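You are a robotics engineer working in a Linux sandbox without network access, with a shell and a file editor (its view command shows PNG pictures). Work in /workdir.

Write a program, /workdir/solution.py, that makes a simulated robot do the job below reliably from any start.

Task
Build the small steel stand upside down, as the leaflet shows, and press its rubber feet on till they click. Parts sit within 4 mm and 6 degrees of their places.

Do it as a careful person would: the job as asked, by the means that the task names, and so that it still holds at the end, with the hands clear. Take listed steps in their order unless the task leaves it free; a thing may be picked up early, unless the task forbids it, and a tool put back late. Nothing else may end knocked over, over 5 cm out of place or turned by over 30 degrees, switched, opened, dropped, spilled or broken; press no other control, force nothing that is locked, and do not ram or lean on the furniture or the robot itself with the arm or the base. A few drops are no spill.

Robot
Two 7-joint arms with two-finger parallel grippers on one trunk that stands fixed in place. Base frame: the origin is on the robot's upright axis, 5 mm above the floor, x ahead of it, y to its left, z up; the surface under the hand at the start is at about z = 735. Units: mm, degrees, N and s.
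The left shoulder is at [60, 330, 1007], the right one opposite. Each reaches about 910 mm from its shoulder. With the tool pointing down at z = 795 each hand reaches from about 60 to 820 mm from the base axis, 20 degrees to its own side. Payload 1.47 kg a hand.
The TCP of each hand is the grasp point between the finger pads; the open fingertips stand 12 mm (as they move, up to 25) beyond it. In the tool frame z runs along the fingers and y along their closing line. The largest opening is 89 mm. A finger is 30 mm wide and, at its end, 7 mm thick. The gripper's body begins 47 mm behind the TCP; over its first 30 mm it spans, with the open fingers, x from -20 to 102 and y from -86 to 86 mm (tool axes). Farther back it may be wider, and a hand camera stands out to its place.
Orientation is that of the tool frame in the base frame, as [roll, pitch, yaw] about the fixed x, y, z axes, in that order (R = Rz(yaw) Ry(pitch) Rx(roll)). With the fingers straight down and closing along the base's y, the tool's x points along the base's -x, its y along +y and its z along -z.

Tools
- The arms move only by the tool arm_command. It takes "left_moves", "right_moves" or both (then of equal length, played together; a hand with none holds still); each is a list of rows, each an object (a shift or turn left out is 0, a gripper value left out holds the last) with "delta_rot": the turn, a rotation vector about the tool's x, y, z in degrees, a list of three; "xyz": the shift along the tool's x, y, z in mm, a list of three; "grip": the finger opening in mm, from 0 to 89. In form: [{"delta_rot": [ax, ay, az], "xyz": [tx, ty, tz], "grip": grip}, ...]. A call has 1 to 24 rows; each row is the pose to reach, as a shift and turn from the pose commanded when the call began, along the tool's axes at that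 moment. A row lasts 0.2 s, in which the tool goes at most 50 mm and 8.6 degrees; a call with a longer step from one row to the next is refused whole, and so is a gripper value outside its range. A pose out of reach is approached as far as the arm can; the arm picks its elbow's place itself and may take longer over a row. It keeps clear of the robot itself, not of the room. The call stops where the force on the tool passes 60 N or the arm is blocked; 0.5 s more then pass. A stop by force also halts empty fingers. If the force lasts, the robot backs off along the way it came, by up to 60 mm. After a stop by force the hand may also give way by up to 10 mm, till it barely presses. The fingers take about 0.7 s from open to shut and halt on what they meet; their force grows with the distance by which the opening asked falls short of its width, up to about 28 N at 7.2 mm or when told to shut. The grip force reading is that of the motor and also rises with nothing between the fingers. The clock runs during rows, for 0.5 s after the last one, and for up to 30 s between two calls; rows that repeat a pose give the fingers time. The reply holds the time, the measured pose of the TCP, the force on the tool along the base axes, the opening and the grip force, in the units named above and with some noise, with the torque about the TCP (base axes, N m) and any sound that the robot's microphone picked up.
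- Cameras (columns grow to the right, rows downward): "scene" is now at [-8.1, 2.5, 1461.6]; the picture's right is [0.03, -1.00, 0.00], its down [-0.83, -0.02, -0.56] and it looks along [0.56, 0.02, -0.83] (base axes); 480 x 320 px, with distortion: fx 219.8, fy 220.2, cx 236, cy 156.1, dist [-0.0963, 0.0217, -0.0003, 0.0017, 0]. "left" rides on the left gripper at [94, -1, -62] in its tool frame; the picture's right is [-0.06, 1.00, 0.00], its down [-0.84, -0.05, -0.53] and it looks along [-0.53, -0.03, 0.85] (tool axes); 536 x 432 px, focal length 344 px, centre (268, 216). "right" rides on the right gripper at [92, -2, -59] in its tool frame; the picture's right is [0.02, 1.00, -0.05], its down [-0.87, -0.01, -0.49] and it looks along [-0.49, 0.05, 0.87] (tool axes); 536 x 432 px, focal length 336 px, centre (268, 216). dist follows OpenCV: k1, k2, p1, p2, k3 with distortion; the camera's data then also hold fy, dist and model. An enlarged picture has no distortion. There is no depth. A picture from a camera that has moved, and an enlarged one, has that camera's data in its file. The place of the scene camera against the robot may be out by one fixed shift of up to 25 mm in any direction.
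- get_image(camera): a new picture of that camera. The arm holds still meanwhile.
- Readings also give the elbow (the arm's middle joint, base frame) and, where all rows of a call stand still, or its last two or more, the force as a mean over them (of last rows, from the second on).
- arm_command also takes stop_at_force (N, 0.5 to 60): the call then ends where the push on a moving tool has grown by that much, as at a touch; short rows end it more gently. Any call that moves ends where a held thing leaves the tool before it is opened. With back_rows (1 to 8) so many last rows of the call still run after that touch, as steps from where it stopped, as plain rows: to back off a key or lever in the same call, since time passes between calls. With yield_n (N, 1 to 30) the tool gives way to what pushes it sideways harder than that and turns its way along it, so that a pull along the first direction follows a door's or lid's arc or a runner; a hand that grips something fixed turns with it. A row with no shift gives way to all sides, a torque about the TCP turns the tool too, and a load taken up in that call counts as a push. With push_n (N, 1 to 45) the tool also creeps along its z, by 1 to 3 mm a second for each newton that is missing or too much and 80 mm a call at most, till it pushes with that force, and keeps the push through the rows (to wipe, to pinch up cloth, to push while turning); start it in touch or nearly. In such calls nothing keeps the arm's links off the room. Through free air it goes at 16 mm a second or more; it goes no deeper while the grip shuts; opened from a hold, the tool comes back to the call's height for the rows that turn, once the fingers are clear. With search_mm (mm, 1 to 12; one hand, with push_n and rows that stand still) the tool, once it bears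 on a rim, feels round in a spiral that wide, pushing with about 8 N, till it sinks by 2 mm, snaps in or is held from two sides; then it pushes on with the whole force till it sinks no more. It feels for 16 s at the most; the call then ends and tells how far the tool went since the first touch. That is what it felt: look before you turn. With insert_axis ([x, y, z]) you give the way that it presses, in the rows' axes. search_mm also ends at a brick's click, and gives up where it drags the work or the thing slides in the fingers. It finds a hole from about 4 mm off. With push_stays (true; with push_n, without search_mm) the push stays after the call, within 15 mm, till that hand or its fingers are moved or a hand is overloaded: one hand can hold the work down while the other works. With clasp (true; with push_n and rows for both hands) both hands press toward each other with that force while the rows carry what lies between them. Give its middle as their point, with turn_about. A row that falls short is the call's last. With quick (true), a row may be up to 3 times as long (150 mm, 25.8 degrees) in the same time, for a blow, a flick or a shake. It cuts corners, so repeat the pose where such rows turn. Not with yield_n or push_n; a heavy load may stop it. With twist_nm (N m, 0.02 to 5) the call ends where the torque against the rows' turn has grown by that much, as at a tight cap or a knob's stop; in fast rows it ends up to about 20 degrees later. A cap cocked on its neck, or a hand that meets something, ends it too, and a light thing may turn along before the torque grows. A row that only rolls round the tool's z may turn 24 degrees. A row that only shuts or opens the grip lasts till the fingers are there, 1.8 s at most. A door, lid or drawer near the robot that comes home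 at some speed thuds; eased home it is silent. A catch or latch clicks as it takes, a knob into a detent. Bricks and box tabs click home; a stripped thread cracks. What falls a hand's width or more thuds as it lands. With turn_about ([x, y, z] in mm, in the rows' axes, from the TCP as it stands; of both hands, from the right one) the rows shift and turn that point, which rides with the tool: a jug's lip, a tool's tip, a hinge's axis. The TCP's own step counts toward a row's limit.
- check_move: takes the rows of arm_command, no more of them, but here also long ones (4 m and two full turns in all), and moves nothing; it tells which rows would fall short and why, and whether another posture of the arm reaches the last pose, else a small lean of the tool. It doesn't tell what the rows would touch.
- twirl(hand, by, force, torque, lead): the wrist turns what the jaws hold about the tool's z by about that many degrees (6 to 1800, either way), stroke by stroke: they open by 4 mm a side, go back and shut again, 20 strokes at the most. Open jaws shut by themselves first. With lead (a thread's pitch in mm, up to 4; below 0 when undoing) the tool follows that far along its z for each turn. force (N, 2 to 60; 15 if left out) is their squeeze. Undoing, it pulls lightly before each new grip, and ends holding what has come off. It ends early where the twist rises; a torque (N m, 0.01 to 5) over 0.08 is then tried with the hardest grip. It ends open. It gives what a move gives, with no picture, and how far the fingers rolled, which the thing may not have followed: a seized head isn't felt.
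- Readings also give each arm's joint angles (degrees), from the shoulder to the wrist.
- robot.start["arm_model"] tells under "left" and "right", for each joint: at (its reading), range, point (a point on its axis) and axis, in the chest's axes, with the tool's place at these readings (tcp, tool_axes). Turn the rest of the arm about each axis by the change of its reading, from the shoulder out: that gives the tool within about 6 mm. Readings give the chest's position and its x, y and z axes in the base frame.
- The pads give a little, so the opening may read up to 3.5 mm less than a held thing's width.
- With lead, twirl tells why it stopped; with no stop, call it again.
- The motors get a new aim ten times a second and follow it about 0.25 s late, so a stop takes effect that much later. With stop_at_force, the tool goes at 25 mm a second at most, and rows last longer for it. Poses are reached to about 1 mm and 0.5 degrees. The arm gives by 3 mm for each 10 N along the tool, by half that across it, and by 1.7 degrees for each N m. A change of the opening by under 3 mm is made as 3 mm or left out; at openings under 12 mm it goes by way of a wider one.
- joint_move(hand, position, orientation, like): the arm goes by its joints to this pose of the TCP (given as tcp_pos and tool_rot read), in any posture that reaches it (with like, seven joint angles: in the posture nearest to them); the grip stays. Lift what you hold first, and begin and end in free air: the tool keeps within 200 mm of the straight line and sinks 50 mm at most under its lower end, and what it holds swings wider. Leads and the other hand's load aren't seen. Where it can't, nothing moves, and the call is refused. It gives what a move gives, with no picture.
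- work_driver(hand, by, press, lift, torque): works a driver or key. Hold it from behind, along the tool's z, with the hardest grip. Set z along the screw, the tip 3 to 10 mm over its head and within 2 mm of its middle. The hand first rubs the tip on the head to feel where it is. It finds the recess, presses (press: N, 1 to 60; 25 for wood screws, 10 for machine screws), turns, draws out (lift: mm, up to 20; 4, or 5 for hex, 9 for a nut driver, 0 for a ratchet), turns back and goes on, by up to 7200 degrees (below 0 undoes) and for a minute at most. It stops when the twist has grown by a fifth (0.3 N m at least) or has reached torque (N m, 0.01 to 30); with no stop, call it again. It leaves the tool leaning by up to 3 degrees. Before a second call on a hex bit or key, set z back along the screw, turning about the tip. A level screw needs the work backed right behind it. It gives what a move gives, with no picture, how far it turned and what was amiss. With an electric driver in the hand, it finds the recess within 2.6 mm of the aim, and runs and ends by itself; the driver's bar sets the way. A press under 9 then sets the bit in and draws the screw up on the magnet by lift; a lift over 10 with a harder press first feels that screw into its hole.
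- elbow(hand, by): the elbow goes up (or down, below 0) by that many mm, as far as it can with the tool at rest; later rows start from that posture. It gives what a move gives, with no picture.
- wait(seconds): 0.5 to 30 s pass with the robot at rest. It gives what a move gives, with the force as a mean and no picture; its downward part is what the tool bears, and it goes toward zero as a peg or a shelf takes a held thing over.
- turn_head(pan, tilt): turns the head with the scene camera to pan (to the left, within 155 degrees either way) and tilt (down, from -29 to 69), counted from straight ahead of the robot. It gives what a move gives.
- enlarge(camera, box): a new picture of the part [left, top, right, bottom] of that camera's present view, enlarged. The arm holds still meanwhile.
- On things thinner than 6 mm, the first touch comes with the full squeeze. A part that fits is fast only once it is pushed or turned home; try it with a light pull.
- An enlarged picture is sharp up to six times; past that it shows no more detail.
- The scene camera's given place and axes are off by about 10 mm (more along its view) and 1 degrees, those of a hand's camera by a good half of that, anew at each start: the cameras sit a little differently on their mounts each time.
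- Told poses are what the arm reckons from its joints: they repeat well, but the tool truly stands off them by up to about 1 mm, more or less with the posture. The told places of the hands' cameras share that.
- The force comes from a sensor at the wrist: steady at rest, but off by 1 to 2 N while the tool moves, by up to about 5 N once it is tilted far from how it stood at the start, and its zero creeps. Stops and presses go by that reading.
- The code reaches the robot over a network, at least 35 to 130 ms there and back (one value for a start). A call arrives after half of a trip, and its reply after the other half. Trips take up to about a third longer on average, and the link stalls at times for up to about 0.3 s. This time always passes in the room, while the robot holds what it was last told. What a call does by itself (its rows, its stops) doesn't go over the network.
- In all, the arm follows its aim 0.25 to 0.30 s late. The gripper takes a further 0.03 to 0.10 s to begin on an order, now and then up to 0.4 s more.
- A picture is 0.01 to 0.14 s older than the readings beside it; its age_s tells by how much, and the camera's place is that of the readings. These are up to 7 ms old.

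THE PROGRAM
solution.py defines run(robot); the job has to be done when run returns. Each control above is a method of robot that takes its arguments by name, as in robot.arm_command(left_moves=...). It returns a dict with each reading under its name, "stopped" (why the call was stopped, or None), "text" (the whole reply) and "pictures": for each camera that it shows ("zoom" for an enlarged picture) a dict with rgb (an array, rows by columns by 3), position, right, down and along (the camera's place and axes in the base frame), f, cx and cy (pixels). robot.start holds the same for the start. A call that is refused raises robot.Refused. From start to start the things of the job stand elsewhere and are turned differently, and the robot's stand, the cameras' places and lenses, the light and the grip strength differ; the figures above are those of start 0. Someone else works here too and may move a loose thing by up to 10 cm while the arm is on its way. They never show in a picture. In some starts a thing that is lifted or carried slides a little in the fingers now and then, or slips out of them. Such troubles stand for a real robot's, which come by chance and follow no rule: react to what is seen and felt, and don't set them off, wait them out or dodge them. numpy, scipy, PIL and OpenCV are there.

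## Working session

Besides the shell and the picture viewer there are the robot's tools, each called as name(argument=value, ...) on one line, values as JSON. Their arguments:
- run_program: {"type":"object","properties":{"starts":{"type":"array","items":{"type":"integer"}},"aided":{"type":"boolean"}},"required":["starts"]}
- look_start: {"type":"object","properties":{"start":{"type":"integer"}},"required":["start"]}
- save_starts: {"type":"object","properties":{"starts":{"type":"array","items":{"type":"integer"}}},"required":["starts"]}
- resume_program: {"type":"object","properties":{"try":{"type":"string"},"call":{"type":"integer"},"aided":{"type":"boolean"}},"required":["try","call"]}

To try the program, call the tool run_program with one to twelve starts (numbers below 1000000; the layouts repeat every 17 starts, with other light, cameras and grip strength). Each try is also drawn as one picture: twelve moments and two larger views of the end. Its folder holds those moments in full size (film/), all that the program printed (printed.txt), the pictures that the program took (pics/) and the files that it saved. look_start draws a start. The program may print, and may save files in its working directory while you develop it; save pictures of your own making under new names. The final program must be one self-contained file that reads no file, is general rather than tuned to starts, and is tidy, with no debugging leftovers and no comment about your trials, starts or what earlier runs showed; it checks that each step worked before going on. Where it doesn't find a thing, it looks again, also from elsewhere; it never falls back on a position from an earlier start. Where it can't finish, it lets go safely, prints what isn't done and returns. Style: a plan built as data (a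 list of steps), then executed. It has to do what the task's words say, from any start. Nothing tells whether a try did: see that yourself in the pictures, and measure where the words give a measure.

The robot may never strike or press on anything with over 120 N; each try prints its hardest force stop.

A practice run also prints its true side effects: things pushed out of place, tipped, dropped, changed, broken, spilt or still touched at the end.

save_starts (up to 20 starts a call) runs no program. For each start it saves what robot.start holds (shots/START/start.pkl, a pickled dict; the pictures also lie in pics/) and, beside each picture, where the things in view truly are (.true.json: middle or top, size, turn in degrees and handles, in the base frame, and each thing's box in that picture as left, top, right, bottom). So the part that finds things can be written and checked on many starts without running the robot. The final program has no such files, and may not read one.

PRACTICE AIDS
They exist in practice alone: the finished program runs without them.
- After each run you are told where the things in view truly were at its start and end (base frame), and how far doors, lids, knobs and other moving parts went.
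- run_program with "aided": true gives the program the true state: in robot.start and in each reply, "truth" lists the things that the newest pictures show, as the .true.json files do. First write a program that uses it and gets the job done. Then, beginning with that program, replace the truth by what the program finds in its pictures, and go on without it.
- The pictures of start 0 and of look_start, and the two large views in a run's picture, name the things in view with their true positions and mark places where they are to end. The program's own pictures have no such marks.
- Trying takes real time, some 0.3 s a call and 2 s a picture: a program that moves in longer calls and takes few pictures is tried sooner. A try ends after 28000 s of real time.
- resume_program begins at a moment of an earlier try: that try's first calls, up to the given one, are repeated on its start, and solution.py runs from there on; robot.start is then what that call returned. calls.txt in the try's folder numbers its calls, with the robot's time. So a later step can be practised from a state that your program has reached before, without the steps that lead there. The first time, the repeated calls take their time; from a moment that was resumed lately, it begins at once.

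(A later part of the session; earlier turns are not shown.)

View /workdir/runs/038_start153/film.png

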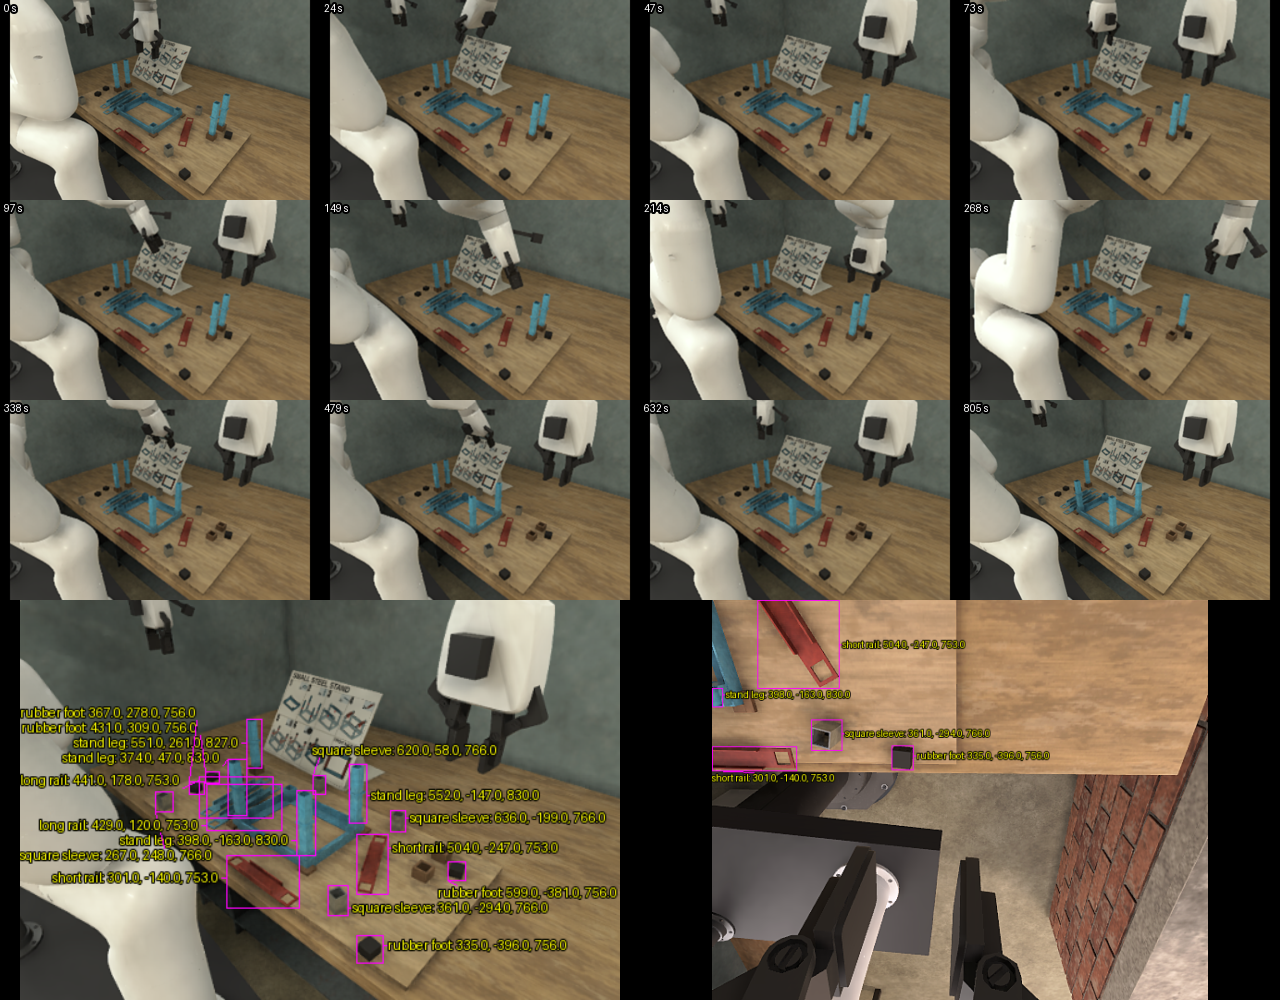

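run_program(starts=[153,152,158])

```text
start 153: the program ran to its end; ended at 2114 s after 1307 calls; force stops 0; side effects: none; picture: runs/039_start153/film.png
truly, at the start (base frame, mm): stand leg middle [476.0, 253.0, 827.0], turned 97.0 degrees; square sleeve middle [620.0, 58.0, 766.0], turned 97.0 degrees; stand leg middle [544.0, -341.0, 827.0], turned 97.0 degrees; square sleeve middle [636.0, -199.0, 766.0], turned -162.0 degrees; stand leg middle [620.0, -332.0, 827.0], turned 97.0 degrees; square sleeve middle [361.0, -294.0, 766.0], turned 81.0 degrees; stand leg middle [551.0, 261.0, 827.0], turned 97.0 degrees; square sleeve middle [267.0, 248.0, 766.0], turned -166.0 degrees; long rail middle [429.0, 120.0, 753.0], turned 14.0 degrees; long rail middle [441.0, 178.0, 753.0], turned -165.0 degrees; short rail middle [504.0, -247.0, 753.0], turned 32.0 degrees; short rail middle [301.0, -140.0, 753.0], turned -84.0 degrees; rubber foot middle [431.0, 309.0, 756.0], turned 108.0 degrees; rubber foot middle [335.0, -396.0, 756.0], turned 90.0 degrees; rubber foot middle [599.0, -381.0, 756.0], turned -70.0 degrees; rubber foot middle [367.0, 278.0, 756.0], turned -152.0 degrees
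truly, at the end (base frame, mm): stand leg middle [373.0, 47.0, 830.0], turned 7.0 degrees; square sleeve middle [620.0, 58.0, 766.0], turned 97.0 degrees; stand leg middle [398.0, -163.0, 830.0], turned 7.0 degrees; square sleeve middle [636.0, -199.0, 766.0], turned -162.0 degrees; stand leg middle [552.0, -146.0, 830.0], turned -174.0 degrees; square sleeve middle [361.0, -294.0, 766.0], turned 81.0 degrees; stand leg middle [528.0, 65.0, 830.0], turned 7.0 degrees; square sleeve middle [267.0, 248.0, 766.0], turned -166.0 degrees; long rail middle [386.0, -58.0, 858.0], turned 97.0 degrees; long rail middle [540.0, -40.0, 858.0], turned -83.0 degrees; short rail middle [475.0, -155.0, 861.0], turned 7.0 degrees; short rail middle [450.0, 55.0, 861.0], turned 7.0 degrees; rubber foot middle [431.0, 309.0, 756.0], turned 108.0 degrees; rubber foot middle [335.0, -396.0, 756.0], turned 90.0 degrees; rubber foot middle [599.0, -381.0, 756.0], turned -70.0 degrees; rubber foot middle [367.0, 278.0, 756.0], turned -152.0 degrees
fit leg 1: the leg slipped out of the fingers
fit leg 1: the leg slipped out of the fingers
fit leg 4: a part was not where it had been
fit long rail 1: a part was not where it had been
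fit long rail 1: a part was not where it had been
fit long rail 1: a part was not where it had been
fit long rail 1: a part was not where it had been
fit long rail 2: a part was not where it had been
fit long rail 2: the long rail would not go on
fit long rail 2: a part was not where it had been
fit long rail 2: a part was not where it had been
fit short rail 2: the short rail would not go on
fit short rail 2: a part was not where it had been
fit short rail 2: the short rail would not go on
fit sleeve 1: a part was not where it had been

start 152: the program ran to its end; ended at 1473 s after 911 calls; force stops 0; side effects: none; picture: runs/039_start152/film.png
truly, at the start (base frame, mm): stand leg middle [587.0, 230.0, 829.0], turned 84.0 degrees; square sleeve middle [599.0, 334.0, 766.0], turned -49.0 degrees; stand leg middle [526.0, -377.0, 829.0], turned 84.0 degrees; square sleeve middle [343.0, -303.0, 766.0], turned 174.0 degrees; stand leg middle [603.0, -385.0, 829.0], turned 84.0 degrees; square sleeve middle [399.0, -427.0, 766.0], turned -151.0 degrees; stand leg middle [664.0, 222.0, 829.0], turned 84.0 degrees; square sleeve middle [696.0, 265.0, 766.0], turned -29.0 degrees; long rail middle [533.0, 115.0, 753.0], turned 177.0 degrees; long rail middle [540.0, 189.0, 753.0], turned 168.0 degrees; short rail middle [495.0, -232.0, 753.0], turned 179.0 degrees; short rail middle [465.0, -296.0, 753.0], turned 179.0 degrees; rubber foot middle [488.0, 273.0, 756.0], turned -44.0 degrees; rubber foot middle [360.0, -221.0, 756.0], turned -114.0 degrees; rubber foot middle [398.0, -497.0, 745.0], turned 103.0 degrees; rubber foot middle [393.0, 22.0, 756.0], turned -79.0 degrees
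truly, at the end (base frame, mm): stand leg middle [440.0, 47.0, 832.0], turned -5.0 degrees; square sleeve middle [440.0, 47.0, 880.0], turned -6.0 degrees; stand leg middle [419.0, -168.0, 832.0], turned 84.0 degrees; square sleeve middle [419.0, -168.0, 880.0], turned -96.0 degrees; stand leg middle [577.0, -184.0, 832.0], turned 84.0 degrees; square sleeve middle [577.0, -184.0, 880.0], turned -96.0 degrees; stand leg middle [598.0, 31.0, 832.0], turned -6.0 degrees; square sleeve middle [598.0, 31.0, 880.0], turned -96.0 degrees; long rail middle [588.0, -76.0, 861.0], turned -96.0 degrees; long rail middle [430.0, -60.0, 861.0], turned 84.0 degrees; short rail middle [519.0, 40.0, 864.0], turned 174.0 degrees; short rail middle [498.0, -177.0, 864.0], turned 174.0 degrees; rubber foot middle [598.0, 31.0, 910.0], turned -96.0 degrees; rubber foot middle [419.0, -168.0, 910.0], turned -95.0 degrees; rubber foot middle [577.0, -184.0, 910.0], turned -96.0 degrees; rubber foot middle [440.0, 47.0, 910.0], turned 174.0 degrees
The stand is built and its feet are pressed on.

start 158: the program ran to its end; ended at 1565 s after 885 calls; force stops 0; side effects: none; picture: runs/039_start158/film.png
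truly, at the start (base frame, mm): stand leg middle [643.0, 202.0, 832.0], turned 84.0 degrees; square sleeve middle [771.0, 253.0, 768.0], turned 112.0 degrees; stand leg middle [573.0, -420.0, 832.0], turned 84.0 degrees; square sleeve middle [713.0, -411.0, 768.0], turned 110.0 degrees; stand leg middle [652.0, -429.0, 832.0], turned 88.0 degrees; square sleeve middle [411.0, -322.0, 768.0], turned 135.0 degrees; stand leg middle [722.0, 194.0, 832.0], turned 84.0 degrees; square sleeve middle [717.0, 272.0, 768.0], turned 16.0 degrees; long rail middle [582.0, 64.0, 755.0], turned 175.0 degrees; long rail middle [582.0, 153.0, 755.0], turned 174.0 degrees; short rail middle [557.0, -295.0, 755.0], turned 156.0 degrees; short rail middle [704.0, -178.0, 755.0], turned -99.0 degrees; rubber foot middle [598.0, 287.0, 758.0], turned -37.0 degrees; rubber foot middle [436.0, -488.0, 758.0], turned 17.0 degrees; rubber foot middle [417.0, -418.0, 758.0], turned -42.0 degrees; rubber foot middle [531.0, 297.0, 758.0], turned 88.0 degrees
truly, at the end (base frame, mm): stand leg middle [490.0, 16.0, 835.0], turned -6.0 degrees; square sleeve middle [652.0, -2.0, 884.0], turned 173.0 degrees; stand leg middle [465.0, -205.0, 835.0], turned 84.0 degrees; square sleeve middle [628.0, -223.0, 884.0], turned 174.0 degrees; square sleeve middle [466.0, -204.0, 884.0], turned 174.0 degrees; stand leg middle [652.0, -2.0, 835.0], turned 83.0 degrees; square sleeve middle [490.0, 16.0, 884.0], turned 83.0 degrees; long rail middle [640.0, -112.0, 865.0], turned -96.0 degrees; long rail middle [478.0, -95.0, 865.0], turned 84.0 degrees; short rail middle [570.0, 8.0, 868.0], turned 174.0 degrees; short rail middle [546.0, -214.0, 868.0], turned 173.0 degrees; rubber foot middle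 [652.0, -2.0, 916.0], turned -97.0 degrees; rubber foot middle [628.0, -223.0, 916.0], turned 84.0 degrees; rubber foot middle [465.0, -205.0, 916.0], turned 85.0 degrees; rubber foot middle [490.0, 16.0, 916.0], turned -6.0 degrees; tumbler middle [530.0, 516.0, 782.0], turned 94.0 degrees
The stand is built and its feet are pressed on.
```

```bash
cd /workdir; grep -E "^(!!|> forget|> inspect|< find |< find_frame|< insert)" runs/039_start153/trace.txt | cut -c1-200 | head -120
```

```text
< find_frame [463.1 -49.1 747.2] z[0. 0. 1.] yaw -84.4 s 0.9450 [ 3.9   2.68 -4.94][-0.18 -0.55  0.03] [-3.46 -2.69  0.22][-0.3  -0.06  1.1 ]
< find leg plain_fits [ 545. -341.  827.]t0 [ 620. -333.  827.]t0
< find long rail plain_fits [428. 122. 754.]t0
< find short rail plain_fits [ 504. -247.  753.]t1 [ 301. -137.  751.]t1
< find foot plain_fits [ 600. -382.  755.]t0 [ 334. -396.  754.]t0 [434. 311. 755.]t0
< find sleeve plain_fits [271. 252. 768.]t1 [ 358. -293.  764.]t0 [ 632. -202.  766.]t0
< find leg odd_fits [ 545. -341.  827.]t0 [ 620. -333.  827.]t0 [555. 258. 828.]t0 [479. 250. 828.]t0
< find long rail odd_fits [428. 122. 754.]t0 [444. 179. 755.]t0
< find foot odd_fits [ 600. -382.  755.]t0 [ 334. -396.  754.]t0 [434. 311. 755.]t0 [370. 283. 754.]t1
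< find sleeve odd_fits [271. 252. 768.]t1 [ 358. -293.  764.]t0 [ 632. -202.  766.]t0 [326.  99. 770.]t0
> inspect leg [ 544.74 -341.1   827.15] (real 248)
!! fit leg 1: the leg slipped out of the fingers
> forget leg [ 544.26 -340.56 1002.36] (real 291)
< find leg plain_fits [ 620. -333.  827.]t0 [555. 258. 828.]t0 [479. 250. 828.]t0 [ 544. -341.  827.]t0
> inspect leg [ 544.09 -340.63  827.48] (real 304)
!! fit leg 1: the leg slipped out of the fingers
> forget leg [ 419.92 -191.51 1034.83] (real 336)
< find leg plain_fits [ 620. -333.  827.]t0 [555. 258. 828.]t0 [479. 250. 828.]t0 [ 435. -227.  761.]t87
> inspect leg [ 619.61 -332.99  827.11] (real 345)
< insert leg 1 off [ 1.82  0.59 -0.01] tilt 0.2
> inspect leg [478.98 249.83 828.31] (real 425)
< insert leg 2 off [-2.32 -1.24 -0.74] tilt 0.3
> inspect leg [554.88 257.52 827.92] (real 502)
< insert leg 0 off [-2.25  0.72 -0.25] tilt 0.4
> inspect leg [ 435.1  -226.6   761.34] (real 590)
> inspect leg [ 456.77 -391.81  827.75] (real 665)
> forget sleeve [ 631.69 -201.98  765.55] (real 671)
< find sleeve plain_fits [271. 252. 768.]t1 [ 358. -293.  764.]t0 [326.  99. 770.]t0 [621.  57. 767.]t0
!! fit leg 4: a part was not where it had been
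> inspect leg [ 456.77 -391.81  827.75] (real 683)
< insert leg 3 off [ 0.83 -1.12  0.33] tilt 0.2
> inspect long rail [443.82 179.16 754.77] (real 756)
> forget sleeve [326.02  99.08 769.51] (real 766)
< find sleeve plain_fits [271. 252. 768.]t1 [ 358. -293.  764.]t0 [621.  57. 767.]t0 [697. 143. 748.]t90
!! fit long rail 1: a part was not where it had been
> inspect long rail [427.95 122.22 754.38] (real 779)
> forget sleeve [270.64 251.74 768.23] (real 780)
> forget long rail [443.82 179.16 754.77] (real 791)
< find long rail plain_fits [428. 122. 754.]t0 [438. 176. 753.]t1
< find sleeve plain_fits [ 358. -293.  764.]t0 [621.  57. 767.]t0 [697. 143. 748.]t90 [555. 345. 760.]t83
!! fit long rail 1: a part was not where it had been
> inspect long rail [427.95 122.22 754.38] (real 798)
> forget sleeve [621.15  57.28 766.87] (real 802)
> forget sleeve [554.64 345.4  759.77] (real 802)
> forget sleeve [696.78 142.51 748.4 ] (real 809)
< find sleeve plain_fits [ 358. -293.  764.]t0 [614.  59. 767.]t0
< find sleeve odd_fits [ 358. -293.  764.]t0 [614.  59. 767.]t0 [272. 256. 769.]t20 [356. 171. 776.]t25
!! fit long rail 1: a part was not where it had been
> inspect long rail [427.95 122.22 754.38] (real 835)
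> forget sleeve [272.49 255.87 769.09] (real 838)
> forget sleeve [356.33 170.93 775.65] (real 838)
< find sleeve plain_fits [ 358. -293.  764.]t0 [614.  59. 767.]t0 [270. 251. 767.]t1 [694. 229. 748.]t90
!! fit long rail 1: a part was not where it had been
> inspect long rail [427.95 122.22 754.38] (real 851)
< insert long rail 1 off [-0.57 -1.89 -0.25] tilt 0.8
> inspect long rail [437.84 176.   752.61] (real 929)
> forget sleeve [694.27 228.96 748.07] (real 933)
> forget foot [433.6  310.84 755.15] (real 941)
< find foot plain_fits [ 600. -382.  755.]t0 [ 334. -396.  754.]t0 [370. 283. 754.]t1
< find sleeve plain_fits [ 358. -293.  764.]t0 [614.  59. 767.]t0 [270. 251. 767.]t1
< find foot odd_fits [ 600. -382.  755.]t0 [ 334. -396.  754.]t0 [370. 283. 754.]t1 [435. 312. 766.]t31
< find sleeve odd_fits [ 358. -293.  764.]t0 [614.  59. 767.]t0 [270. 251. 767.]t1
< find sleeve high_fits [ 358. -293.  764.]t0 [614.  59. 767.]t0 [270. 251. 767.]t1
> forget foot [434.7  312.35 766.49] (real 992)
< find foot plain_fits [ 600. -382.  755.]t0 [ 334. -396.  754.]t0 [370. 283. 754.]t1 [431. 309. 756.]t0
< find sleeve plain_fits [ 358. -293.  764.]t0 [614.  59. 767.]t0 [270. 251. 767.]t1 [685. 325. 749.]t89
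!! fit long rail 2: a part was not where it had been
> inspect long rail [437.84 176.   752.61] (real 1002)
!! fit long rail 2: the long rail would not go on
> inspect long rail [481.58 173.42 751.62] (real 1427)
> forget foot [431.25 309.38 755.89] (real 1430)
< find foot plain_fits [ 600. -382.  755.]t0 [ 334. -396.  754.]t0 [370. 283. 754.]t1 [431. 311. 756.]t1
!! fit long rail 2: a part was not where it had been
> inspect long rail [481.58 173.42 751.62] (real 1442)
> forget foot [431.29 310.52 756.05] (real 1444)
< find foot plain_fits [ 600. -382.  755.]t0 [ 334. -396.  754.]t0 [370. 283. 754.]t1 [431. 310. 756.]t1
!! fit long rail 2: a part was not where it had been
> inspect long rail [481.58 173.42 751.62] (real 1456)
< insert long rail 0 off [ 0.27  0.48 -0.2 ] tilt 0.8
> inspect short rail [ 503.74 -247.24  752.66] (real 1543)
< insert short rail 1 off [ 0.9  -0.56 -0.2 ] tilt 0.1
> inspect short rail [ 301.46 -137.19  751.42] (real 1608)
!! fit short rail 2: the short rail would not go on
> inspect short rail [463.84 152.55 754.41] (real 1968)
> forget foot [431.22 310.31 756.15] (real 1971)
< find foot plain_fits [ 600. -382.  755.]t0 [ 334. -396.  754.]t0 [370. 283. 754.]t1 [431. 310. 756.]t1
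!! fit short rail 2: a part was not where it had been
> inspect short rail [463.84 152.55 754.41] (real 1982)
!! fit short rail 2: the short rail would not go on
> inspect short rail [442.92 169.41 751.82] (real 2347)
< insert short rail 0 off [-2.52 -0.52 -0.16] tilt 0.1
> inspect sleeve [613.74  58.86 766.8 ] (real 2435)
> forget sleeve [613.74  58.86 766.8 ] (real 2441)
< find sleeve plain_fits [ 358. -293.  764.]t0 [270. 251. 767.]t1 [685. 325. 749.]t89 [620.  58. 766.]t1
!! fit sleeve 1: a part was not where it had been
```

```bash
cd /workdir; awk '/> find_frame/,/< find_frame/' runs/039_start153/trace.txt | cut -c1-210 | head -80; grep -n "def calibrate" -A62 src/b_view.py | head -150
```

```text
> find_frame  (real 0)
    l #1 t=2.8 [ 412.   425.5 1075.4] tilt [0.1 0.2] yaw 100.5 q [-37 -23  18 121   7  82  79] d428 ey275 F [-0.6  0.4  0.1] o 88.8 
    l #2 t=5.7 [ 409.9  453.  1092.3] tilt [0.1 0.1] yaw 21.7 q [-24 -21   4 117   1  84   1] d445 ey304 F [-0.3 -0.1  0.4] o 88.8 
    l #3 t=7.1 [ 410.   459.6 1096.9] tilt [-0. -0.] yaw 0.0 q [-21 -20   1 116   0  84 -21] d449 ey311 F [ 0.  -0.4 -0.4] o 88.8 
    r #4 t=9.9 [ 460.4  -88.1 1087.2] tilt [18.2 -3.2] yaw 118.9 q [  22  -11    2  113   17   68 -100] d459 ey-331 F [ 0.4  0.1 -0.5] o 88.8 
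    r #5 t=12.1 [ 461.2 -102.9 1117. ] tilt [29.2 -5. ] yaw 80.2 q [ 18 -16   0 116  28  68 -70] d447 ey-339 F [-0.2  0.3 -0.5] o 88.8 
    pic 2 f 325.6
    r #7 t=18.2 [ 404.9  -56.1 1063.7] tilt [ 7.9 -1.5] yaw 138.7 q [  27  -12    8  116    8   71 -106] d449 ey-330 F [-0.1  0.4 -0.1] o 88.8 
    r #8 t=19.8 [ 383.7  -39.1 1044.8] tilt [0.3 0.1] yaw 160.5 q [  30   -9   10  114    2   75 -120] d458 ey-319 F [ 0.1  0.  -0.1] o 88.8 
    pic 3 f 555.9
    r #10 t=22.7 [ 433.   -95.4 1101.7] tilt [25.1  2.5] yaw 105.6 q [ 21 -14  -1 114  25  75 -91] d454 ey-338 F [-0.3  0.3 -0.4] o 88.8 
    r #11 t=24.1 [ 441.  -104.8 1111. ] tilt [30.   2.5] yaw 95.0 q [ 19 -14  -3 114  30  76 -85] d454 ey-340 F [-0.3  0.  -0.3] o 88.8 
    pic 4 f 597.6
    r #13 t=27.1 [ 452.1  -32.1 1053.3] tilt [ 10.6 -10.9] yaw 40.5 q [ 17 -10  18 117   6  57  -8] d443 ey-314 F [-0.1 -0.3  0.3] o 88.8 
    r #14 t=28.3 [ 453.   -26.5 1047.7] tilt [  8.4 -12.2] yaw 35.3 q [ 16  -9  20 117   3  56   0] d444 ey-311 F [ 0.1  0.  -0.3] o 88.8 
    pic 5 f 439.5
    r #16 t=31.4 [ 577.7  -82.5 1046.4] tilt [5.2 6.9] yaw -24.5 q [13 24 12 72  2 88 49] d592 ey-280 F [ 0.5  0.1 -0.3] o 88.8 
    r #17 t=32.4 [ 588.2  -88.  1047.5] tilt [5.2 8.5] yaw -29.3 q [14 28 12 65  3 92 53] d605 ey-276 F [0.1 0.2 0. ] o 88.8 
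    pic 6 f 560.4
    r #19 t=35.4 [ 495.7  -69.6 1064.9] tilt [-13.4   2. ] yaw -89.5 q [ 31  14   5  82 -11  93 126] d564 ey-262 F [ 0.2  0.2 -0.3] o 88.8 
    r #20 t=36.4 [ 487.4  -68.1 1066.9] tilt [-14.7   1.2] yaw -94.4 q [ 33  13   5  84 -12  94 132] d561 ey-263 F [0.5 0.4 0. ] o 88.8 
    pic 7 f 547.1
    r #22 t=39.8 [ 487.5  -68.1 1066.9] tilt [-14.8   1.2] yaw -94.4 q [ 33  13   5  84 -12  94 132] d561 ey-263 F [ 0.5  0.2 -0.4] o 61.9 
    pic 8 f 370.5
  FIT 0 find_frame tips sup 0.55 d [-0.65 -0.95  1.34] [-0.01 -0.    0.  ] pics [8]
    r #24 t=41.1 [ 487.5  -68.1 1066.9] tilt [-14.8   1.2] yaw -94.4 q [ 33  13   5  84 -12  94 132] d561 ey-263 F [0.2 0.5 0.1] o 52.1 
    pic 9 f 392.9
  FIT 1 find_frame tips sup 0.64 d [-0.58 -0.55  0.89] [-0. -0.  0.] pics [9]
    r #26 t=42.5 [ 487.5  -68.1 1066.9] tilt [-14.8   1.2] yaw -94.4 q [ 33  13   5  84 -12  94 132] d561 ey-263 F [0.4 0.3 0.1] o 42.0 
    pic 10 f 416.5
  FIT 2 find_frame tips sup 0.70 d [-0.67 -0.89  1.32] [ 0.01 -0.    0.  ] pics [10]
    r #28 t=46.3 [ 430.  -355.  1088.5] tilt [-3.8  0.2] yaw -25.0 q [ 19 -22 -16 117 -10  84  30] d441 ey-364 F [ 0.1  0.1 -0.2] o 42.0 
    r #29 t=48.0 [ 410.6 -460.8 1098.6] tilt [-0.   0.1] yaw 0.1 q [ 21 -24 -32 115 -13  86  -8] d451 ey-385 F [-0.1  0.2 -0.1] o 42.0 
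    l #30 t=50.9 [ 401.5  213.5 1072.1] tilt [ 0. -0.] yaw -80.4 q [  3 -24  13 122   5  81 -67] d422 ey322 F [-0.2  0.2  0.2] o 88.8 
    l #31 t=53.8 [ 393.5  -30.8 1047. ] tilt [ 0.3 -0.1] yaw -161.1 q [  22    3   26  101   -2   77 -113] d505 ey286 F [-0.2 -0.1  0.1] o 88.8 
    l #32 t=54.9 [ 392.3  -54.1 1044.8] tilt [-0.2 -0. ] yaw -168.1 q [  24    6   27   98   -3   77 -117] d516 ey277 F [-0.5  0.5  0.7] o 88.8 
    pic 11 f 570.2
    l #34 t=57.9 [ 457.5   11.6 1103.9] tilt [-25.1   5.9] yaw -113.5 q [ 12  -1  16 100  26  75 -91] d507 ey307 F [-0.8  0.1  0.2] o 88.8 
    l #35 t=59.1 [ 469.    22.2 1114.6] tilt [-29.1   7. ] yaw -103.3 q [ 10   0  14  99  30  77 -85] d512 ey309 F [-1.   0.2 -0.2] o 88.8 
    pic 12 f 527.4
    l #37 t=62.0 [ 453.1  -46.6 1053.3] tilt [-11.9  -9.6] yaw -48.1 q [ 19   1  24 106   2  58  -6] d485 ey293 F [-0.4 -0.1 -0.1] o 88.8 
    l #38 t=63.0 [ 452.   -53.  1047.9] tilt [-10.2 -10.7] yaw -43.3 q [ 20   2  25 106  -1  57   2] d487 ey289 F [-0.4  0.   0.2] o 88.8 
    pic 13 f 414.8
    l #40 t=66.0 [ 540.4  -30.  1044.9] tilt [ 0.2 -0.2] yaw 22.0 q [26 27 16 70 -8 85 63] d596 ey240 F [ 0.1 -0.1  0.6] o 88.8 
    l #41 t=67.0 [ 539.8  -30.1 1044.2] tilt [-0.2  0.1] yaw 21.5 q [26 27 16 70 -7 85 62] d596 ey241 F [0.3 0.5 0.1] o 88.8 
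    pic 14 f 572.4
    l #43 t=70.0 [ 476.6  -10.8 1069.9] tilt [10.1 -1. ] yaw 86.8 q [ 37  18   8  76 -10  92 131] d580 ey240 F [-0.3 -0.3  0.4] o 88.8 
    l #44 t=71.0 [ 475.   -11.2 1069.6] tilt [10.  -0.2] yaw 86.6 q [ 37  18   8  76 -10  93 131] d582 ey239 F [0.4 0.1 0.6] o 88.8 
    pic 15 f 514.6
    l #46 t=74.0 [ 475.   -11.2 1069.6] tilt [10.  -0.2] yaw 86.6 q [ 37  18   8  76 -10  93 131] d582 ey239 F [0.3 0.1 0.6] o 61.9 
    pic 16 f 348.3
  FIT 3 find_frame tips sup 0.51 d [ 1.58 -0.24  2.82] [-0.01 -0.    0.  ] pics [16]
    l #48 t=75.4 [ 475.   -11.2 1069.6] tilt [10.  -0.2] yaw 86.6 q [ 37  18   8  76 -10  93 131] d582 ey239 F [0.4 0.  0.5] o 52.1 
    pic 17 f 360.2
  FIT 4 find_frame tips sup 0.61 d [ 0.95 -2.37  0.03] [-0.01 -0.    0.01] pics [17]
    l #50 t=76.8 [ 475.1  -11.2 1069.6] tilt [10.  -0.2] yaw 86.6 q [ 37  18   8  76 -10  93 131] d582 ey239 F [0.3 0.2 0.6] o 42.0 
    pic 18 f 384.6
  FIT 5 find_frame tips sup 0.58 d [ 1.44 -0.43  2.6 ] [ 0. -0.  0.] pics [18]
< find_frame [463.1 -49.1 747.2] z[0. 0. 1.] yaw -84.4 s 0.9450 [ 3.9   2.68 -4.94][-0.18 -0.55  0.03] [-3.46 -2.69  0.22][-0.3  -0.06  1.1 ]
280:def calibrate(shape, pose, scale, views, correction, pivot=None):
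281-    """Fits the frame's pose and scale and the error of the camera's mount to views from all round.
282-
283-    A pivot is a point, in the camera's axes, that the given correction already gets right.
284-    """
285-    about = shift() if pivot is None else shift(*pivot)
286-
287-    def corrected(x):
288-        return correction @ about @ nudge(x[6:12]) @ inv(about)
289-
290-    def model(x):
291-        size = np.diag([scale + x[12]] * 3 + [1])
292-        return pose @ nudge(x[:6]) @ size, [view.told @ corrected(x) for view in views]
293-
294-    leeway = [10, 10, 15, 0.05, 0.05, 3, *([5, 5, 10] if pivot is None else [0.01] * 3), 0.6, 0.6, 0.6, 0.04]
295-    x, support = fit_edges(shape, views, model, leeway, [14, 14, 10, 7, 5, 3.5, 2.5] + narrowing(3.5))
296-    return pose @ nudge(x[:6]), scale + x[12], corrected(x), support
297-
298-
299:def calibrate_afresh(shape, rough, views):
300-    """Like calibrate, from no more than a rough pose.
301-
302-    It begins with the shift of the camera that makes the views agree on where the blue rectangle is.
303-    """
304-    rows, aims, scales = [np.eye(6) / 6], [np.zeros(6)], [1.0]
305-    for view in views:
306-        found = spot_frame(view, rough[2, 3], heading(rough[:, 0]) + np.array([-3, 0, 3]))
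307-        if found:
308-            ray = unit(found[0][:3, 3] - view.pose[:3, 3])
309-            across = np.eye(3) - np.outer(ray, ray)
310-            rows.append(across @ np.hstack([np.eye(3), -view.pose[:3, :3]]))
311-            aims.append(across @ (found[0] - rough)[:3, 3])
312-            scales.append(found[1])
313-    shifts = np.linalg.lstsq(np.vstack(rows), np.concatenate(aims), rcond=None)[0]
314-    fits = []
315-    for scatter in np.random.default_rng(0).normal(size=(30, 7)) * np.linspace(0, 1, 30)[:, None]:
316-        guess = shifts + 8 * scatter[:6]
317-        fit = shift(*guess[:3]) @ rough, np.median(scales) + 0.04 * scatter[6], shift(*guess[3:])
318-        for _ in range(2):
319-            fit = calibrate(shape, fit[0], fit[1], views, fit[2])
320-        fits.append(fit)
321-        if fit[3] > 0.7:
322-            break
323-    return max(fits, key=lambda fit: fit[3])
```

```bash
cd /workdir; cat dev/lib.py; ls dev; grep -n "def sight_fingers" -A25 src/d_hand.py; grep -n "def look" -A32 src/d_hand.py
```

```text
import sys,glob,json,pickle,time
sys.path.insert(0,'/workdir')
from mont import mont
from PIL import Image
for _f in sorted(glob.glob('/workdir/src/[a-y]_*.py')): exec(compile(open(_f).read(),_f,'exec'))
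np.set_printoptions(precision=2,suppress=True,linewidth=170)
def loadpic(stem):
    p=json.load(open(stem+'.json'));p['rgb']=np.array(Image.open(stem+'.png').convert('RGB'));return p
def overlay(view,items,im=None):
    im=view.rgb.copy() if im is None else im
    for shape,pose in items:
        P=apply(pose,shape.points);P=P[view.sees(P,[(shape.boxes,pose)])]
        for u in view.project(P): cv2.circle(im,tuple((u*16).round().astype(int)),10,(255,255,0),-1,cv2.LINE_AA,4)
    return im
def loadrun(d):
    D=pickle.load(open(d+'/log.pkl','rb'));files=sorted(f for f in glob.glob(d+'/pics/*.png') if '/000_' not in f)
    files=sorted(files,key=lambda f:int(f.split('/')[-1].split('_')[0]))
    for e,f in zip(D['log'][2:],files): e['file']=f
    return D
def view(e):
    return View(dict(e['picture'],rgb=np.array(Image.open(e['file']).convert('RGB'))),e['correction'],e['fingers'],e.get('load',()))
base0.py
brief.sh
cal0.npy
cal0.txt
cal0b.npy
ctx.sh
e1.py
e2.py
e2a.py
e3.py
e4.py
e5.py
ed.py
findshow.py
fitshow.py
fk.py
flip.py
geo.py
geo2.py
geo_core.txt
hook.py
inject.py
lib.py
post.py
show.py
solution_038.py
src_v1
src_v2
src_v3
src_v4
src_v5
src_v6
src_v7
src_v8
sum.sh
sup.py
t1.py
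t10.py
t11.py
t12.py
t13.py
t14.py
t15.py
t16.py
t17.py
t18.py
t19.py
t2.py
t20.py
t21.py
t22.py
t23.py
t24.py
t25.py
t26.py
t27.py
t28.py
t29.py
t3.py
t30.py
t31.py
t32.py
t33.py
t34.py
t35.py
t4.py
t5.py
t6.py
t7.py
t8.py
t9.py
truth.py
252:    def sight_fingers(self):
253-        """Corrects the camera's place by where it sees the fingertips; gives their place in its axes, if it does."""
254-        offsets = []
255-        for opening in 62, 52, 42:
256-            self.grip(opening)
257-            tips = fingertips(self.opening)
258-            view = self.look(apply(self.pose, corners(tips.hull + [[-20], [20]])))
259-            pose, support = best_fit(tips, self.pose, [view], [2, 2, 3, 0.01, 0.01, 0.01], 3.5)
260-            if support > 0.35:
261-                offsets.append((self.pose - pose)[:3, 3] @ view.pose[:3, :3])
262-        if not offsets:
263-            return None
264-        self.correction = self.correction @ shift(*np.median(offsets, 0))
265-        return apply(inv(self.mount), (0, 0, TIP))
266-
267-    def viewpoint(self, point, distance, choices):
268-        """The easiest of the (yaw, lean, cost) choices for pointing the camera at a point, as (cost, pose)."""
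269-        options = []
270-        for yaw, lean, cost in choices:
271-            ahead = tool_down(yaw, lean) @ self.mount @ shift(z=distance)
272-            pose = self.lifted(shift(*(point - ahead[:3, 3])) @ tool_down(yaw, lean))
273-            options.append((cost + self.strain(pose) + abs(self.yaw_change(pose)) / 400, pose))
274-        return min(options, key=first)
275-
276-    def peek(self, point, side, tool):
277-        """A pose, turned about as the given one, from which the camera looks down past one side of the load."""
238:    def look(self, points=None):
239-        """A picture: the whole view, or the part round the given points enlarged."""
240-        if points is None:
241-            picture = self.robot.get_image(camera=self.side)["pictures"][self.side]
242-        else:
243-            size = self.lens.size
244-            pixels = np.clip(self.lens.project(points, self.pose @ self.mount).reshape(-1, 2), 0, size)
245-            half = size / 2 * np.clip((np.ptp(pixels, axis=0) / size).max(), 1 / 6, 0.98)
246-            middle = np.clip((pixels.min(0) + pixels.max(0)) / 2, half, size - half)
247-            part = [int(round(edge)) for edge in (*(middle - half), *(middle + half))]
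248-            picture = self.robot.enlarge(camera=self.side, box=part)["pictures"]["zoom"]
249-        fingers = hand_boxes(self.opening + 1.5)[:6] + [[-1, 0, 0], [1, 0, 1]]
250-        return View(picture, self.correction, (fingers, self.pose), [self.load.body] if self.load else [])
251-
252-    def sight_fingers(self):
253-        """Corrects the camera's place by where it sees the fingertips; gives their place in its axes, if it does."""
254-        offsets = []
255-        for opening in 62, 52, 42:
256-            self.grip(opening)
257-            tips = fingertips(self.opening)
258-            view = self.look(apply(self.pose, corners(tips.hull + [[-20], [20]])))
259-            pose, support = best_fit(tips, self.pose, [view], [2, 2, 3, 0.01, 0.01, 0.01], 3.5)
260-            if support > 0.35:
261-                offsets.append((self.pose - pose)[:3, 3] @ view.pose[:3, :3])
262-        if not offsets:
263-            return None
264-        self.correction = self.correction @ shift(*np.median(offsets, 0))
265-        return apply(inv(self.mount), (0, 0, TIP))
266-
267-    def viewpoint(self, point, distance, choices):
268-        """The easiest of the (yaw, lean, cost) choices for pointing the camera at a point, as (cost, pose)."""
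269-        options = []
270-        for yaw, lean, cost in choices:
```

```bash
cd /workdir; sed -n 150,280p src/b_view.py
```

```text
            shown = [np.flatnonzero(view.sees(points, [(shape.boxes, pose), *bodies])
                                    & (abs((unit(points - view.pose[:3, 3]) * ways).sum(1)) < 0.94))
                     for view in views]
        matches = []
        for k, (view, seen) in enumerate(zip(views, shown)):
            if len(seen):
                pixels, normals, found = view.edges_near(points[seen], ways[seen], reach)
                slack = max(0.4, 0.25 * reach / view.pixel_size(points[seen].mean(0)))
                matches.append((k, seen[found], pixels[found], normals[found] / slack))
        if sum(len(match[1]) for match in matches) < 12:
            return x * leeway, 0.0

        def misfit(x):
            pose, cameras = model(x * leeway)
            points = apply(pose, shape.points)
            return np.concatenate([((views[k].project(points[own], cameras[k]) - pixels) * normals).sum(1)
                                   for k, own, pixels, normals in matches])

        errors = misfit(x)
        slopes = np.array([(misfit(x + 1e-4 * step) - errors) / 1e-4 for step in free])
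        for _ in range(5):
            weighted = slopes / (1 + errors ** 2) / 4
            step = -np.linalg.solve(weighted @ slopes.T + free, weighted @ errors + x)
            x, errors = x + step, errors + step @ slopes
    hits = np.concatenate([match[1] for match in matches])[abs(errors) < 3]
    return x * leeway, shape.support(shape.ways[hits].sum(0), shape.ways[np.concatenate(shown)].sum(0))


def narrowing(reach):
    return [r for r in (10, 7, 5, 3.5, 2.5, 1.8, 1.2, 0.8, 0.5, 0.3) if r <= reach]


def refine(shape, pose, views, leeway, reach, bodies=(), axes=None):
    """The pose near the given one that fits the views best, and its support.

    leeway: three shifts and three turns in the given axes, else in the base's, at the shape's middle.
    Each camera is allowed to be a little off its told place.
    """
    axes = shift(*apply(pose, shape.middle)) if axes is None else axes
    within = inv(axes) @ pose

    def model(x):
        return axes @ nudge(x[:6]) @ within, [shift(*off) @ view.pose for off, view in zip(x[6:].reshape(-1, 3), views)]

    doubt = [0.1 + norm(view.pose[:3, 3] - axes[:3, 3]) / 600 for view in views]
    x, support = fit_edges(shape, views, model, [*leeway, *np.repeat(doubt, 3)], narrowing(reach), bodies)
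    return model(x)[0], support


def best_fit(shape, pose, views, leeway, reach, bodies=(), axes=None, thrift=0.008):
    """Like refine, but also from poses round the given one, in case that one leads to the wrong edges.

    thrift is the support that a fit has to gain for each of the first few mm that it moves the shape.
    """
    axes = shift(*apply(pose, shape.middle)) if axes is None else axes
    scatter = np.random.default_rng(0).normal(size=(20, 6)) * leeway
    steps = [np.zeros(6)] + [s * step for step in np.diag(leeway) if step.max() >= 1 for s in SIGNS]

    def merit(fit):
        return fit[1] - thrift * min(norm(apply(fit[0] - pose, shape.points), axis=1).mean(), 4)

    best = refine(shape, pose, views, leeway, 1.8, bodies, axes)
    rounds = (False, steps, reach), (False, 0.5 * scatter, 1.8), (True, 0.3 * scatter[:10], 1.2)
    for from_best, offsets, reach in rounds:
        for offset in offsets:
            if best[1] < 0.88:
                start = axes @ nudge(offset) @ inv(axes) @ (best[0] if from_best else pose)
                best = max(best, refine(shape, start, views, leeway, reach, bodies, axes), key=merit)
    return best


def evidence(shape, pose, views, bodies):
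    """Edge points that the views bear out, less half of those that they should show and don't."""
    total = 0.0
    for view in views:
        fitted = refine(shape, pose, [view], [0.5] * 6, 1.8, bodies)[0]
        points, ways = apply(fitted, shape.points), shape.ways @ fitted[:3, :3].T
        seen = view.sees(points, [(shape.boxes, fitted), *bodies])
        if seen.any():
            total += 1.5 * view.edges_near(points[seen], ways[seen], 0.6)[2].sum() - 0.5 * seen.sum()
    return total


def scan(shape, turns, middles, views, covered, step):
    """Tries each turn at each of its places for the shape's middle; gives the best pose.

    covered holds a mask for each view of the pixels that show other things.
    """
    points, ways, showing = shape.sketch
    points, ways = (each @ turns[:, :3, :3].transpose(0, 2, 1) for each in (points - shape.middle, ways))
    centre = middles.mean((0, 1))
    total, count = np.zeros(middles.shape[:2]), np.full(middles.shape[:2], 10.0)
    for view, mask in zip(views, covered):
        toward_eye = (view.pose[:3, 3] - centre) @ turns[:, :3, :3]
        shown = showing[(toward_eye @ Shape.SIGHT_LINES.T).argmax(1)]
        along = view.project(centre + points + ways) - view.project(centre + points)
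        direction = np.rint(heading(along.T).T / 180 * View.DIRECTIONS).astype(int) % View.DIRECTIONS
        local = (apply(inv(view.pose), middles).astype(np.float32)[:, :, None]
                 + (points @ view.pose[:3, :3]).astype(np.float32)[:, None])
        zoom = view.focal / np.maximum(local[..., 2], 1)
        column, row = (np.clip((local[..., k] * zoom + float(view.centre[k] + 0.5)).astype(np.int32),
                               0, view.size[k] - 1) for k in (0, 1))
        counted = shown[:, None] & np.pad(~mask[1:-1, 1:-1], 1)[row, column]
        ridges = view.ridges(int(np.ceil(0.55 * step / view.pixel_size(centre))))
        total += (ridges[direction[:, None], row, column] * counted).sum(-1)
        count += counted.sum(-1)
    best = np.unravel_index((total / count).argmax(), total.shape)
    return shift(*middles[best]) @ turns[best[0]] @ shift(*-shape.middle)


def spot_frame(view, level, yaws=range(-180, 0, 3)):
    """Finds the frame as a blue rectangle; gives its rough pose and scale, or None."""
    cell = 3.0
    steps = cell * np.arange(-130, 131)
    grid = np.stack([*np.meshgrid(steps, steps, indexing="ij"), np.zeros((len(steps),) * 2)], -1)
    ground = grid + view.on_plane(view.centre, level + 10)
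    pixels = view.project(ground)
    blue = sample(view.colours["blue"], pixels) * view.covers(pixels)
    best, found = 0.55, None
    for yaw, scale in itertools.product(yaws, np.arange(0.84, 1.13, 0.04)):
        outside = (abs(apply(turn(z=-yaw), grid[70:-70, 70:-70])[..., :2]) / scale - SPAN).max(-1)
        band, beside = abs(outside) < 14, (abs(outside) > 18) & (abs(outside) < 30)
        merit = cv2.filter2D(blue, -1, band / band.sum() - beside / beside.sum(),
                             borderType=cv2.BORDER_CONSTANT)
        if merit.max() > best:
            x, y, _ = ground[np.unravel_index(merit.argmax(), merit.shape)]
            best, found = merit.max(), (shift(x, y, level) @ turn(z=yaw), scale)
    return found


def calibrate(shape, pose, scale, views, correction, pivot=None):
```

```bash
cd /workdir; for d in runs/03[0-9]_*; do [ -f $d/trace.txt ] && echo "$(basename $d) $(grep -m1 '< find_frame' $d/trace.txt | sed 's/z\[0. 0. 1.\]//' | cut -c13-170)"; done | tail -50; nproc
```

```text
030_start103  [ 443.9 -103.9  760.4]  yaw -88.9 s 0.9274 [-1.61 -9.68  1.28][0.58 0.07 0.2 ] [ 7.5  -1.25 -4.83][-0.08  0.18  0.1 ]
030_start106  [526.9 -21.5 743.6]  yaw -83.5 s 0.9943 [-1.84 -3.56  8.21][ 0.3   0.82 -0.77] [-0.62 -0.75 -2.26][ 0.2   0.31 -0.06]
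030_start107  [ 559.1 -103.8  747.7]  yaw -96.2 s 0.9926 [-3.24  3.93 -2.56][-0.05  0.05  0.42] [-1.67  1.63 -2.52][ 0.86  0.5  -0.71]
030_start109  [407.1 -40.2 755.7]  yaw -89.7 s 0.9297 [ -7.82  -0.37 -10.96][0.02 0.16 0.26] [ 0.62 -0.49  9.94][ 0.06  0.45 -0.14]
031_start110  [500.2 -26.1 747.1]  yaw -90.4 s 0.9538 [ 2.73 -0.74 -5.78][-0.3   0.77  0.08] [-1.47 -4.19  4.52][0.11 0.35 0.28]
031_start111  [601.6 -38.2 759.8]  yaw -93.7 s 0.9369 [0.47 0.54 0.82][-0.29 -0.77 -0.51] [ 1.04 -4.35  0.69][0.13 0.51 0.03]
032_start112  [554.8 -29.9 742.5]  yaw -85.7 s 0.9987 [-5.57 -3.2   5.05][-0.07  0.17 -1.56] [-0.59 -4.76 -4.77][-0.72  0.25 -0.53]
032_start113  [484.7 -85.  742.8]  yaw -92.4 s 0.9597 [ -4.52  -2.9  -10.91][-0.07 -0.05  0.43] [ 2.01 -2.08  0.88][-0.34 -0.44 -0.32]
033_start114  [542.3 -31.1 749. ]  yaw -87.2 s 0.9515 [ 4.58 -1.87 -0.5 ][-0.19  0.57 -0.56] [ 1.39 -4.69  4.92][-0.31 -0.33 -0.13]
033_start115  [470.7 -78.7 743. ]  yaw -91.2 s 0.9788 [-1.42 -2.14  2.1 ][0.02 0.56 0.13] [ 0.14 -2.62 -0.57][ 0.49 -0.09 -0.22]
033_start116  [572.1 -66.1 752.9]  yaw -95.6 s 0.9973 [ 2.87 -2.11 14.61][0.48 0.04 0.5 ] [-0.85 -4.28  3.08][0.58 0.58 0.03]
033_start117  [575.5 -11.4 752.6]  yaw -89.3 s 0.9253 [-1.16 -1.54  0.24][-0.34 -0.17 -0.35] [ 3.21 -1.52 -0.16][ 0.44 -0.19  0.08]
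034_start120  [ 442.8 -103.4  760.2]  yaw -88.8 s 0.9267 [ 0.48 -6.97  3.59][ 0.39 -0.1  -0.02] [ 0.39 -0.62 -0.08][-0.16  0.29 -0.18]
034_start121  [493.4 -70.9 754.5]  yaw -93.3 s 0.9537 [ 3.16 -5.37 -3.42][ 0.25 -0.05  0.52] [ 3.04  1.32 -2.17][-0.05 -0.14 -0.01]
034_start122  [549.3 -33.6 746.6]  yaw -86.6 s 0.9378 [ 0.93 -0.94 -2.63][-0.15 -0.06 -0.28] [ 1.92  6.21 -3.62][-0.03 -0.54  0.21]
034_start123  [525.6 -21.8 744. ]  yaw -83.2 s 0.9922 [ 2.47 -6.03  3.94][-0.22  0.56 -1.41] [-2.3   0.1   2.19][-0.16  0.3  -0.07]
034_start124  [ 558.8 -102.8  748.6]  yaw -96.3 s 0.9916 [-4.97  1.21 -1.54][-0.43 -0.2   0.68] [3.97 0.52 4.01][0.18 0.05 0.21]
034_start125  [ 406.6 -109.1  758.5]  yaw -90.1 s 0.9761 [ 0.28 -1.72 13.37][ 0.13  0.6  -0.05] [ 1.4   1.28 -5.29][ 0.43 -0.41  0.57]
034_start126  [408.6 -40.4 755.5]  yaw -89.7 s 0.9303 [ 0.63 -0.01  2.72][-0.38  0.07 -0.01] [6.28 3.01 0.01][-0.11  0.34  0.94]
034_start127  [499.4 -25.5 747. ]  yaw -90.1 s 0.9526 [ 1.94 -7.59  3.6 ][ 0.37 -0.09  0.69] [ -1.95  -0.35 -14.48][ 0.27 -0.28 -0.02]
034_start128  [601.8 -39.3 759.4]  yaw -93.7 s 0.9384 [-1.27 -3.15 -4.43][ 0.25 -0.61  0.35] [ 5.71 -8.83  4.3 ][ 0.07 -0.14 -0.43]
034_start129  [555.2 -30.5 743.5]  yaw -85.9 s 0.9967 [ 2.38 -2.88  4.16][ 0.56 -0.19 -0.31] [ 1.7  -4.7  -8.49][ 0.34 -0.26  0.1 ]
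037_start126  [408.4 -40.5 755.7]  yaw -89.5 s 0.9297 [ 0.74 -0.37  2.46][-0.44  0.04  0.07] [6.15 3.   0.18][-0.09  0.38  0.57]
037_start130  [484.3 -84.5 741.3]  yaw -92.7 s 0.9627 [-0.76 -0.01 -0.83][-0.04  0.1   0.86] [-0.68  2.37 -0.  ][-0.13  0.1   0.3 ]
037_start131  [542.9 -31.3 748.9]  yaw -87.0 s 0.9516 [ -3.09   2.94 -18.13][-0.01  0.41 -0.63] [-2.87  2.5  -2.38][0.46 0.93 0.09]
037_start132  [471.2 -79.4 742.4]  yaw -91.5 s 0.9794 [ 1.92 -9.52 -1.98][ 0.07  0.15 -0.06] [ 1.79 -0.4  -5.46][-0.48  0.45 -0.12]
037_start133  [571.  -66.6 754. ]  yaw -95.5 s 0.9914 [ 3.76 -4.11 -2.47][-0.1   0.2  -0.13] [ 2.56 -2.62  7.8 ][ 0.   -0.02 -0.54]
037_start134  [575.8 -11.2 752.5]  yaw -89.0 s 0.9258 [ 2.68 -3.34 15.34][-0.71  0.39 -0.38] [-5.18 -1.72  3.36][ 0.3  -0.15 -0.03]
037_start135  [507.7 -68.4 746.5]  yaw -95.9 s 0.9668 [ 4.02 -2.41 -9.89][-0.87 -0.18  0.03] [2.07 0.81 0.7 ][-0.2  -0.42 -0.25]
037_start136  [464.1 -48.8 747.1]  yaw -83.4 s 0.9458 [ 2.54 -4.92 -3.87][-0.64 -0.87  0.62] [-1.08 -1.26 -1.58][ 0.1   0.4  -0.67]
037_start142  [ 405.6 -109.2  759. ]  yaw -90.3 s 0.9762 [ 1.89 -0.85  0.72][0.13 0.39 1.02] [-5.07  8.53  4.63][ 0.21 -0.11  0.24]
037_start143  [406.6 -40.5 756.1]  yaw -90.0 s 0.9291 [-5.97  0.92 -6.29][-0.46 -0.08  0.25] [ 2.13 -6.7   6.36][-0.68  0.07  0.26]
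039_start152  [509.1 -68.4 746.2]  yaw -95.5 s 0.9670 [2.81 4.33 8.88][-0.37  0.55 -0.25] [ 1.63 -7.26 -2.76][ 0.23  0.09 -0.31]
039_start153  [463.1 -49.1 747.2]  yaw -84.4 s 0.9450 [ 3.9   2.68 -4.94][-0.18 -0.55  0.03] [-3.46 -2.69  0.22][-0.3  -0.06  1.1 ]
039_start158  [ 558.4 -103.5  747.5]  yaw -96.1 s 0.9934 [-3.21 -5.98  4.78][ 0.1   0.35 -0.51] [2.4  0.19 4.05][-0.01  0.18  0.27]
2
```

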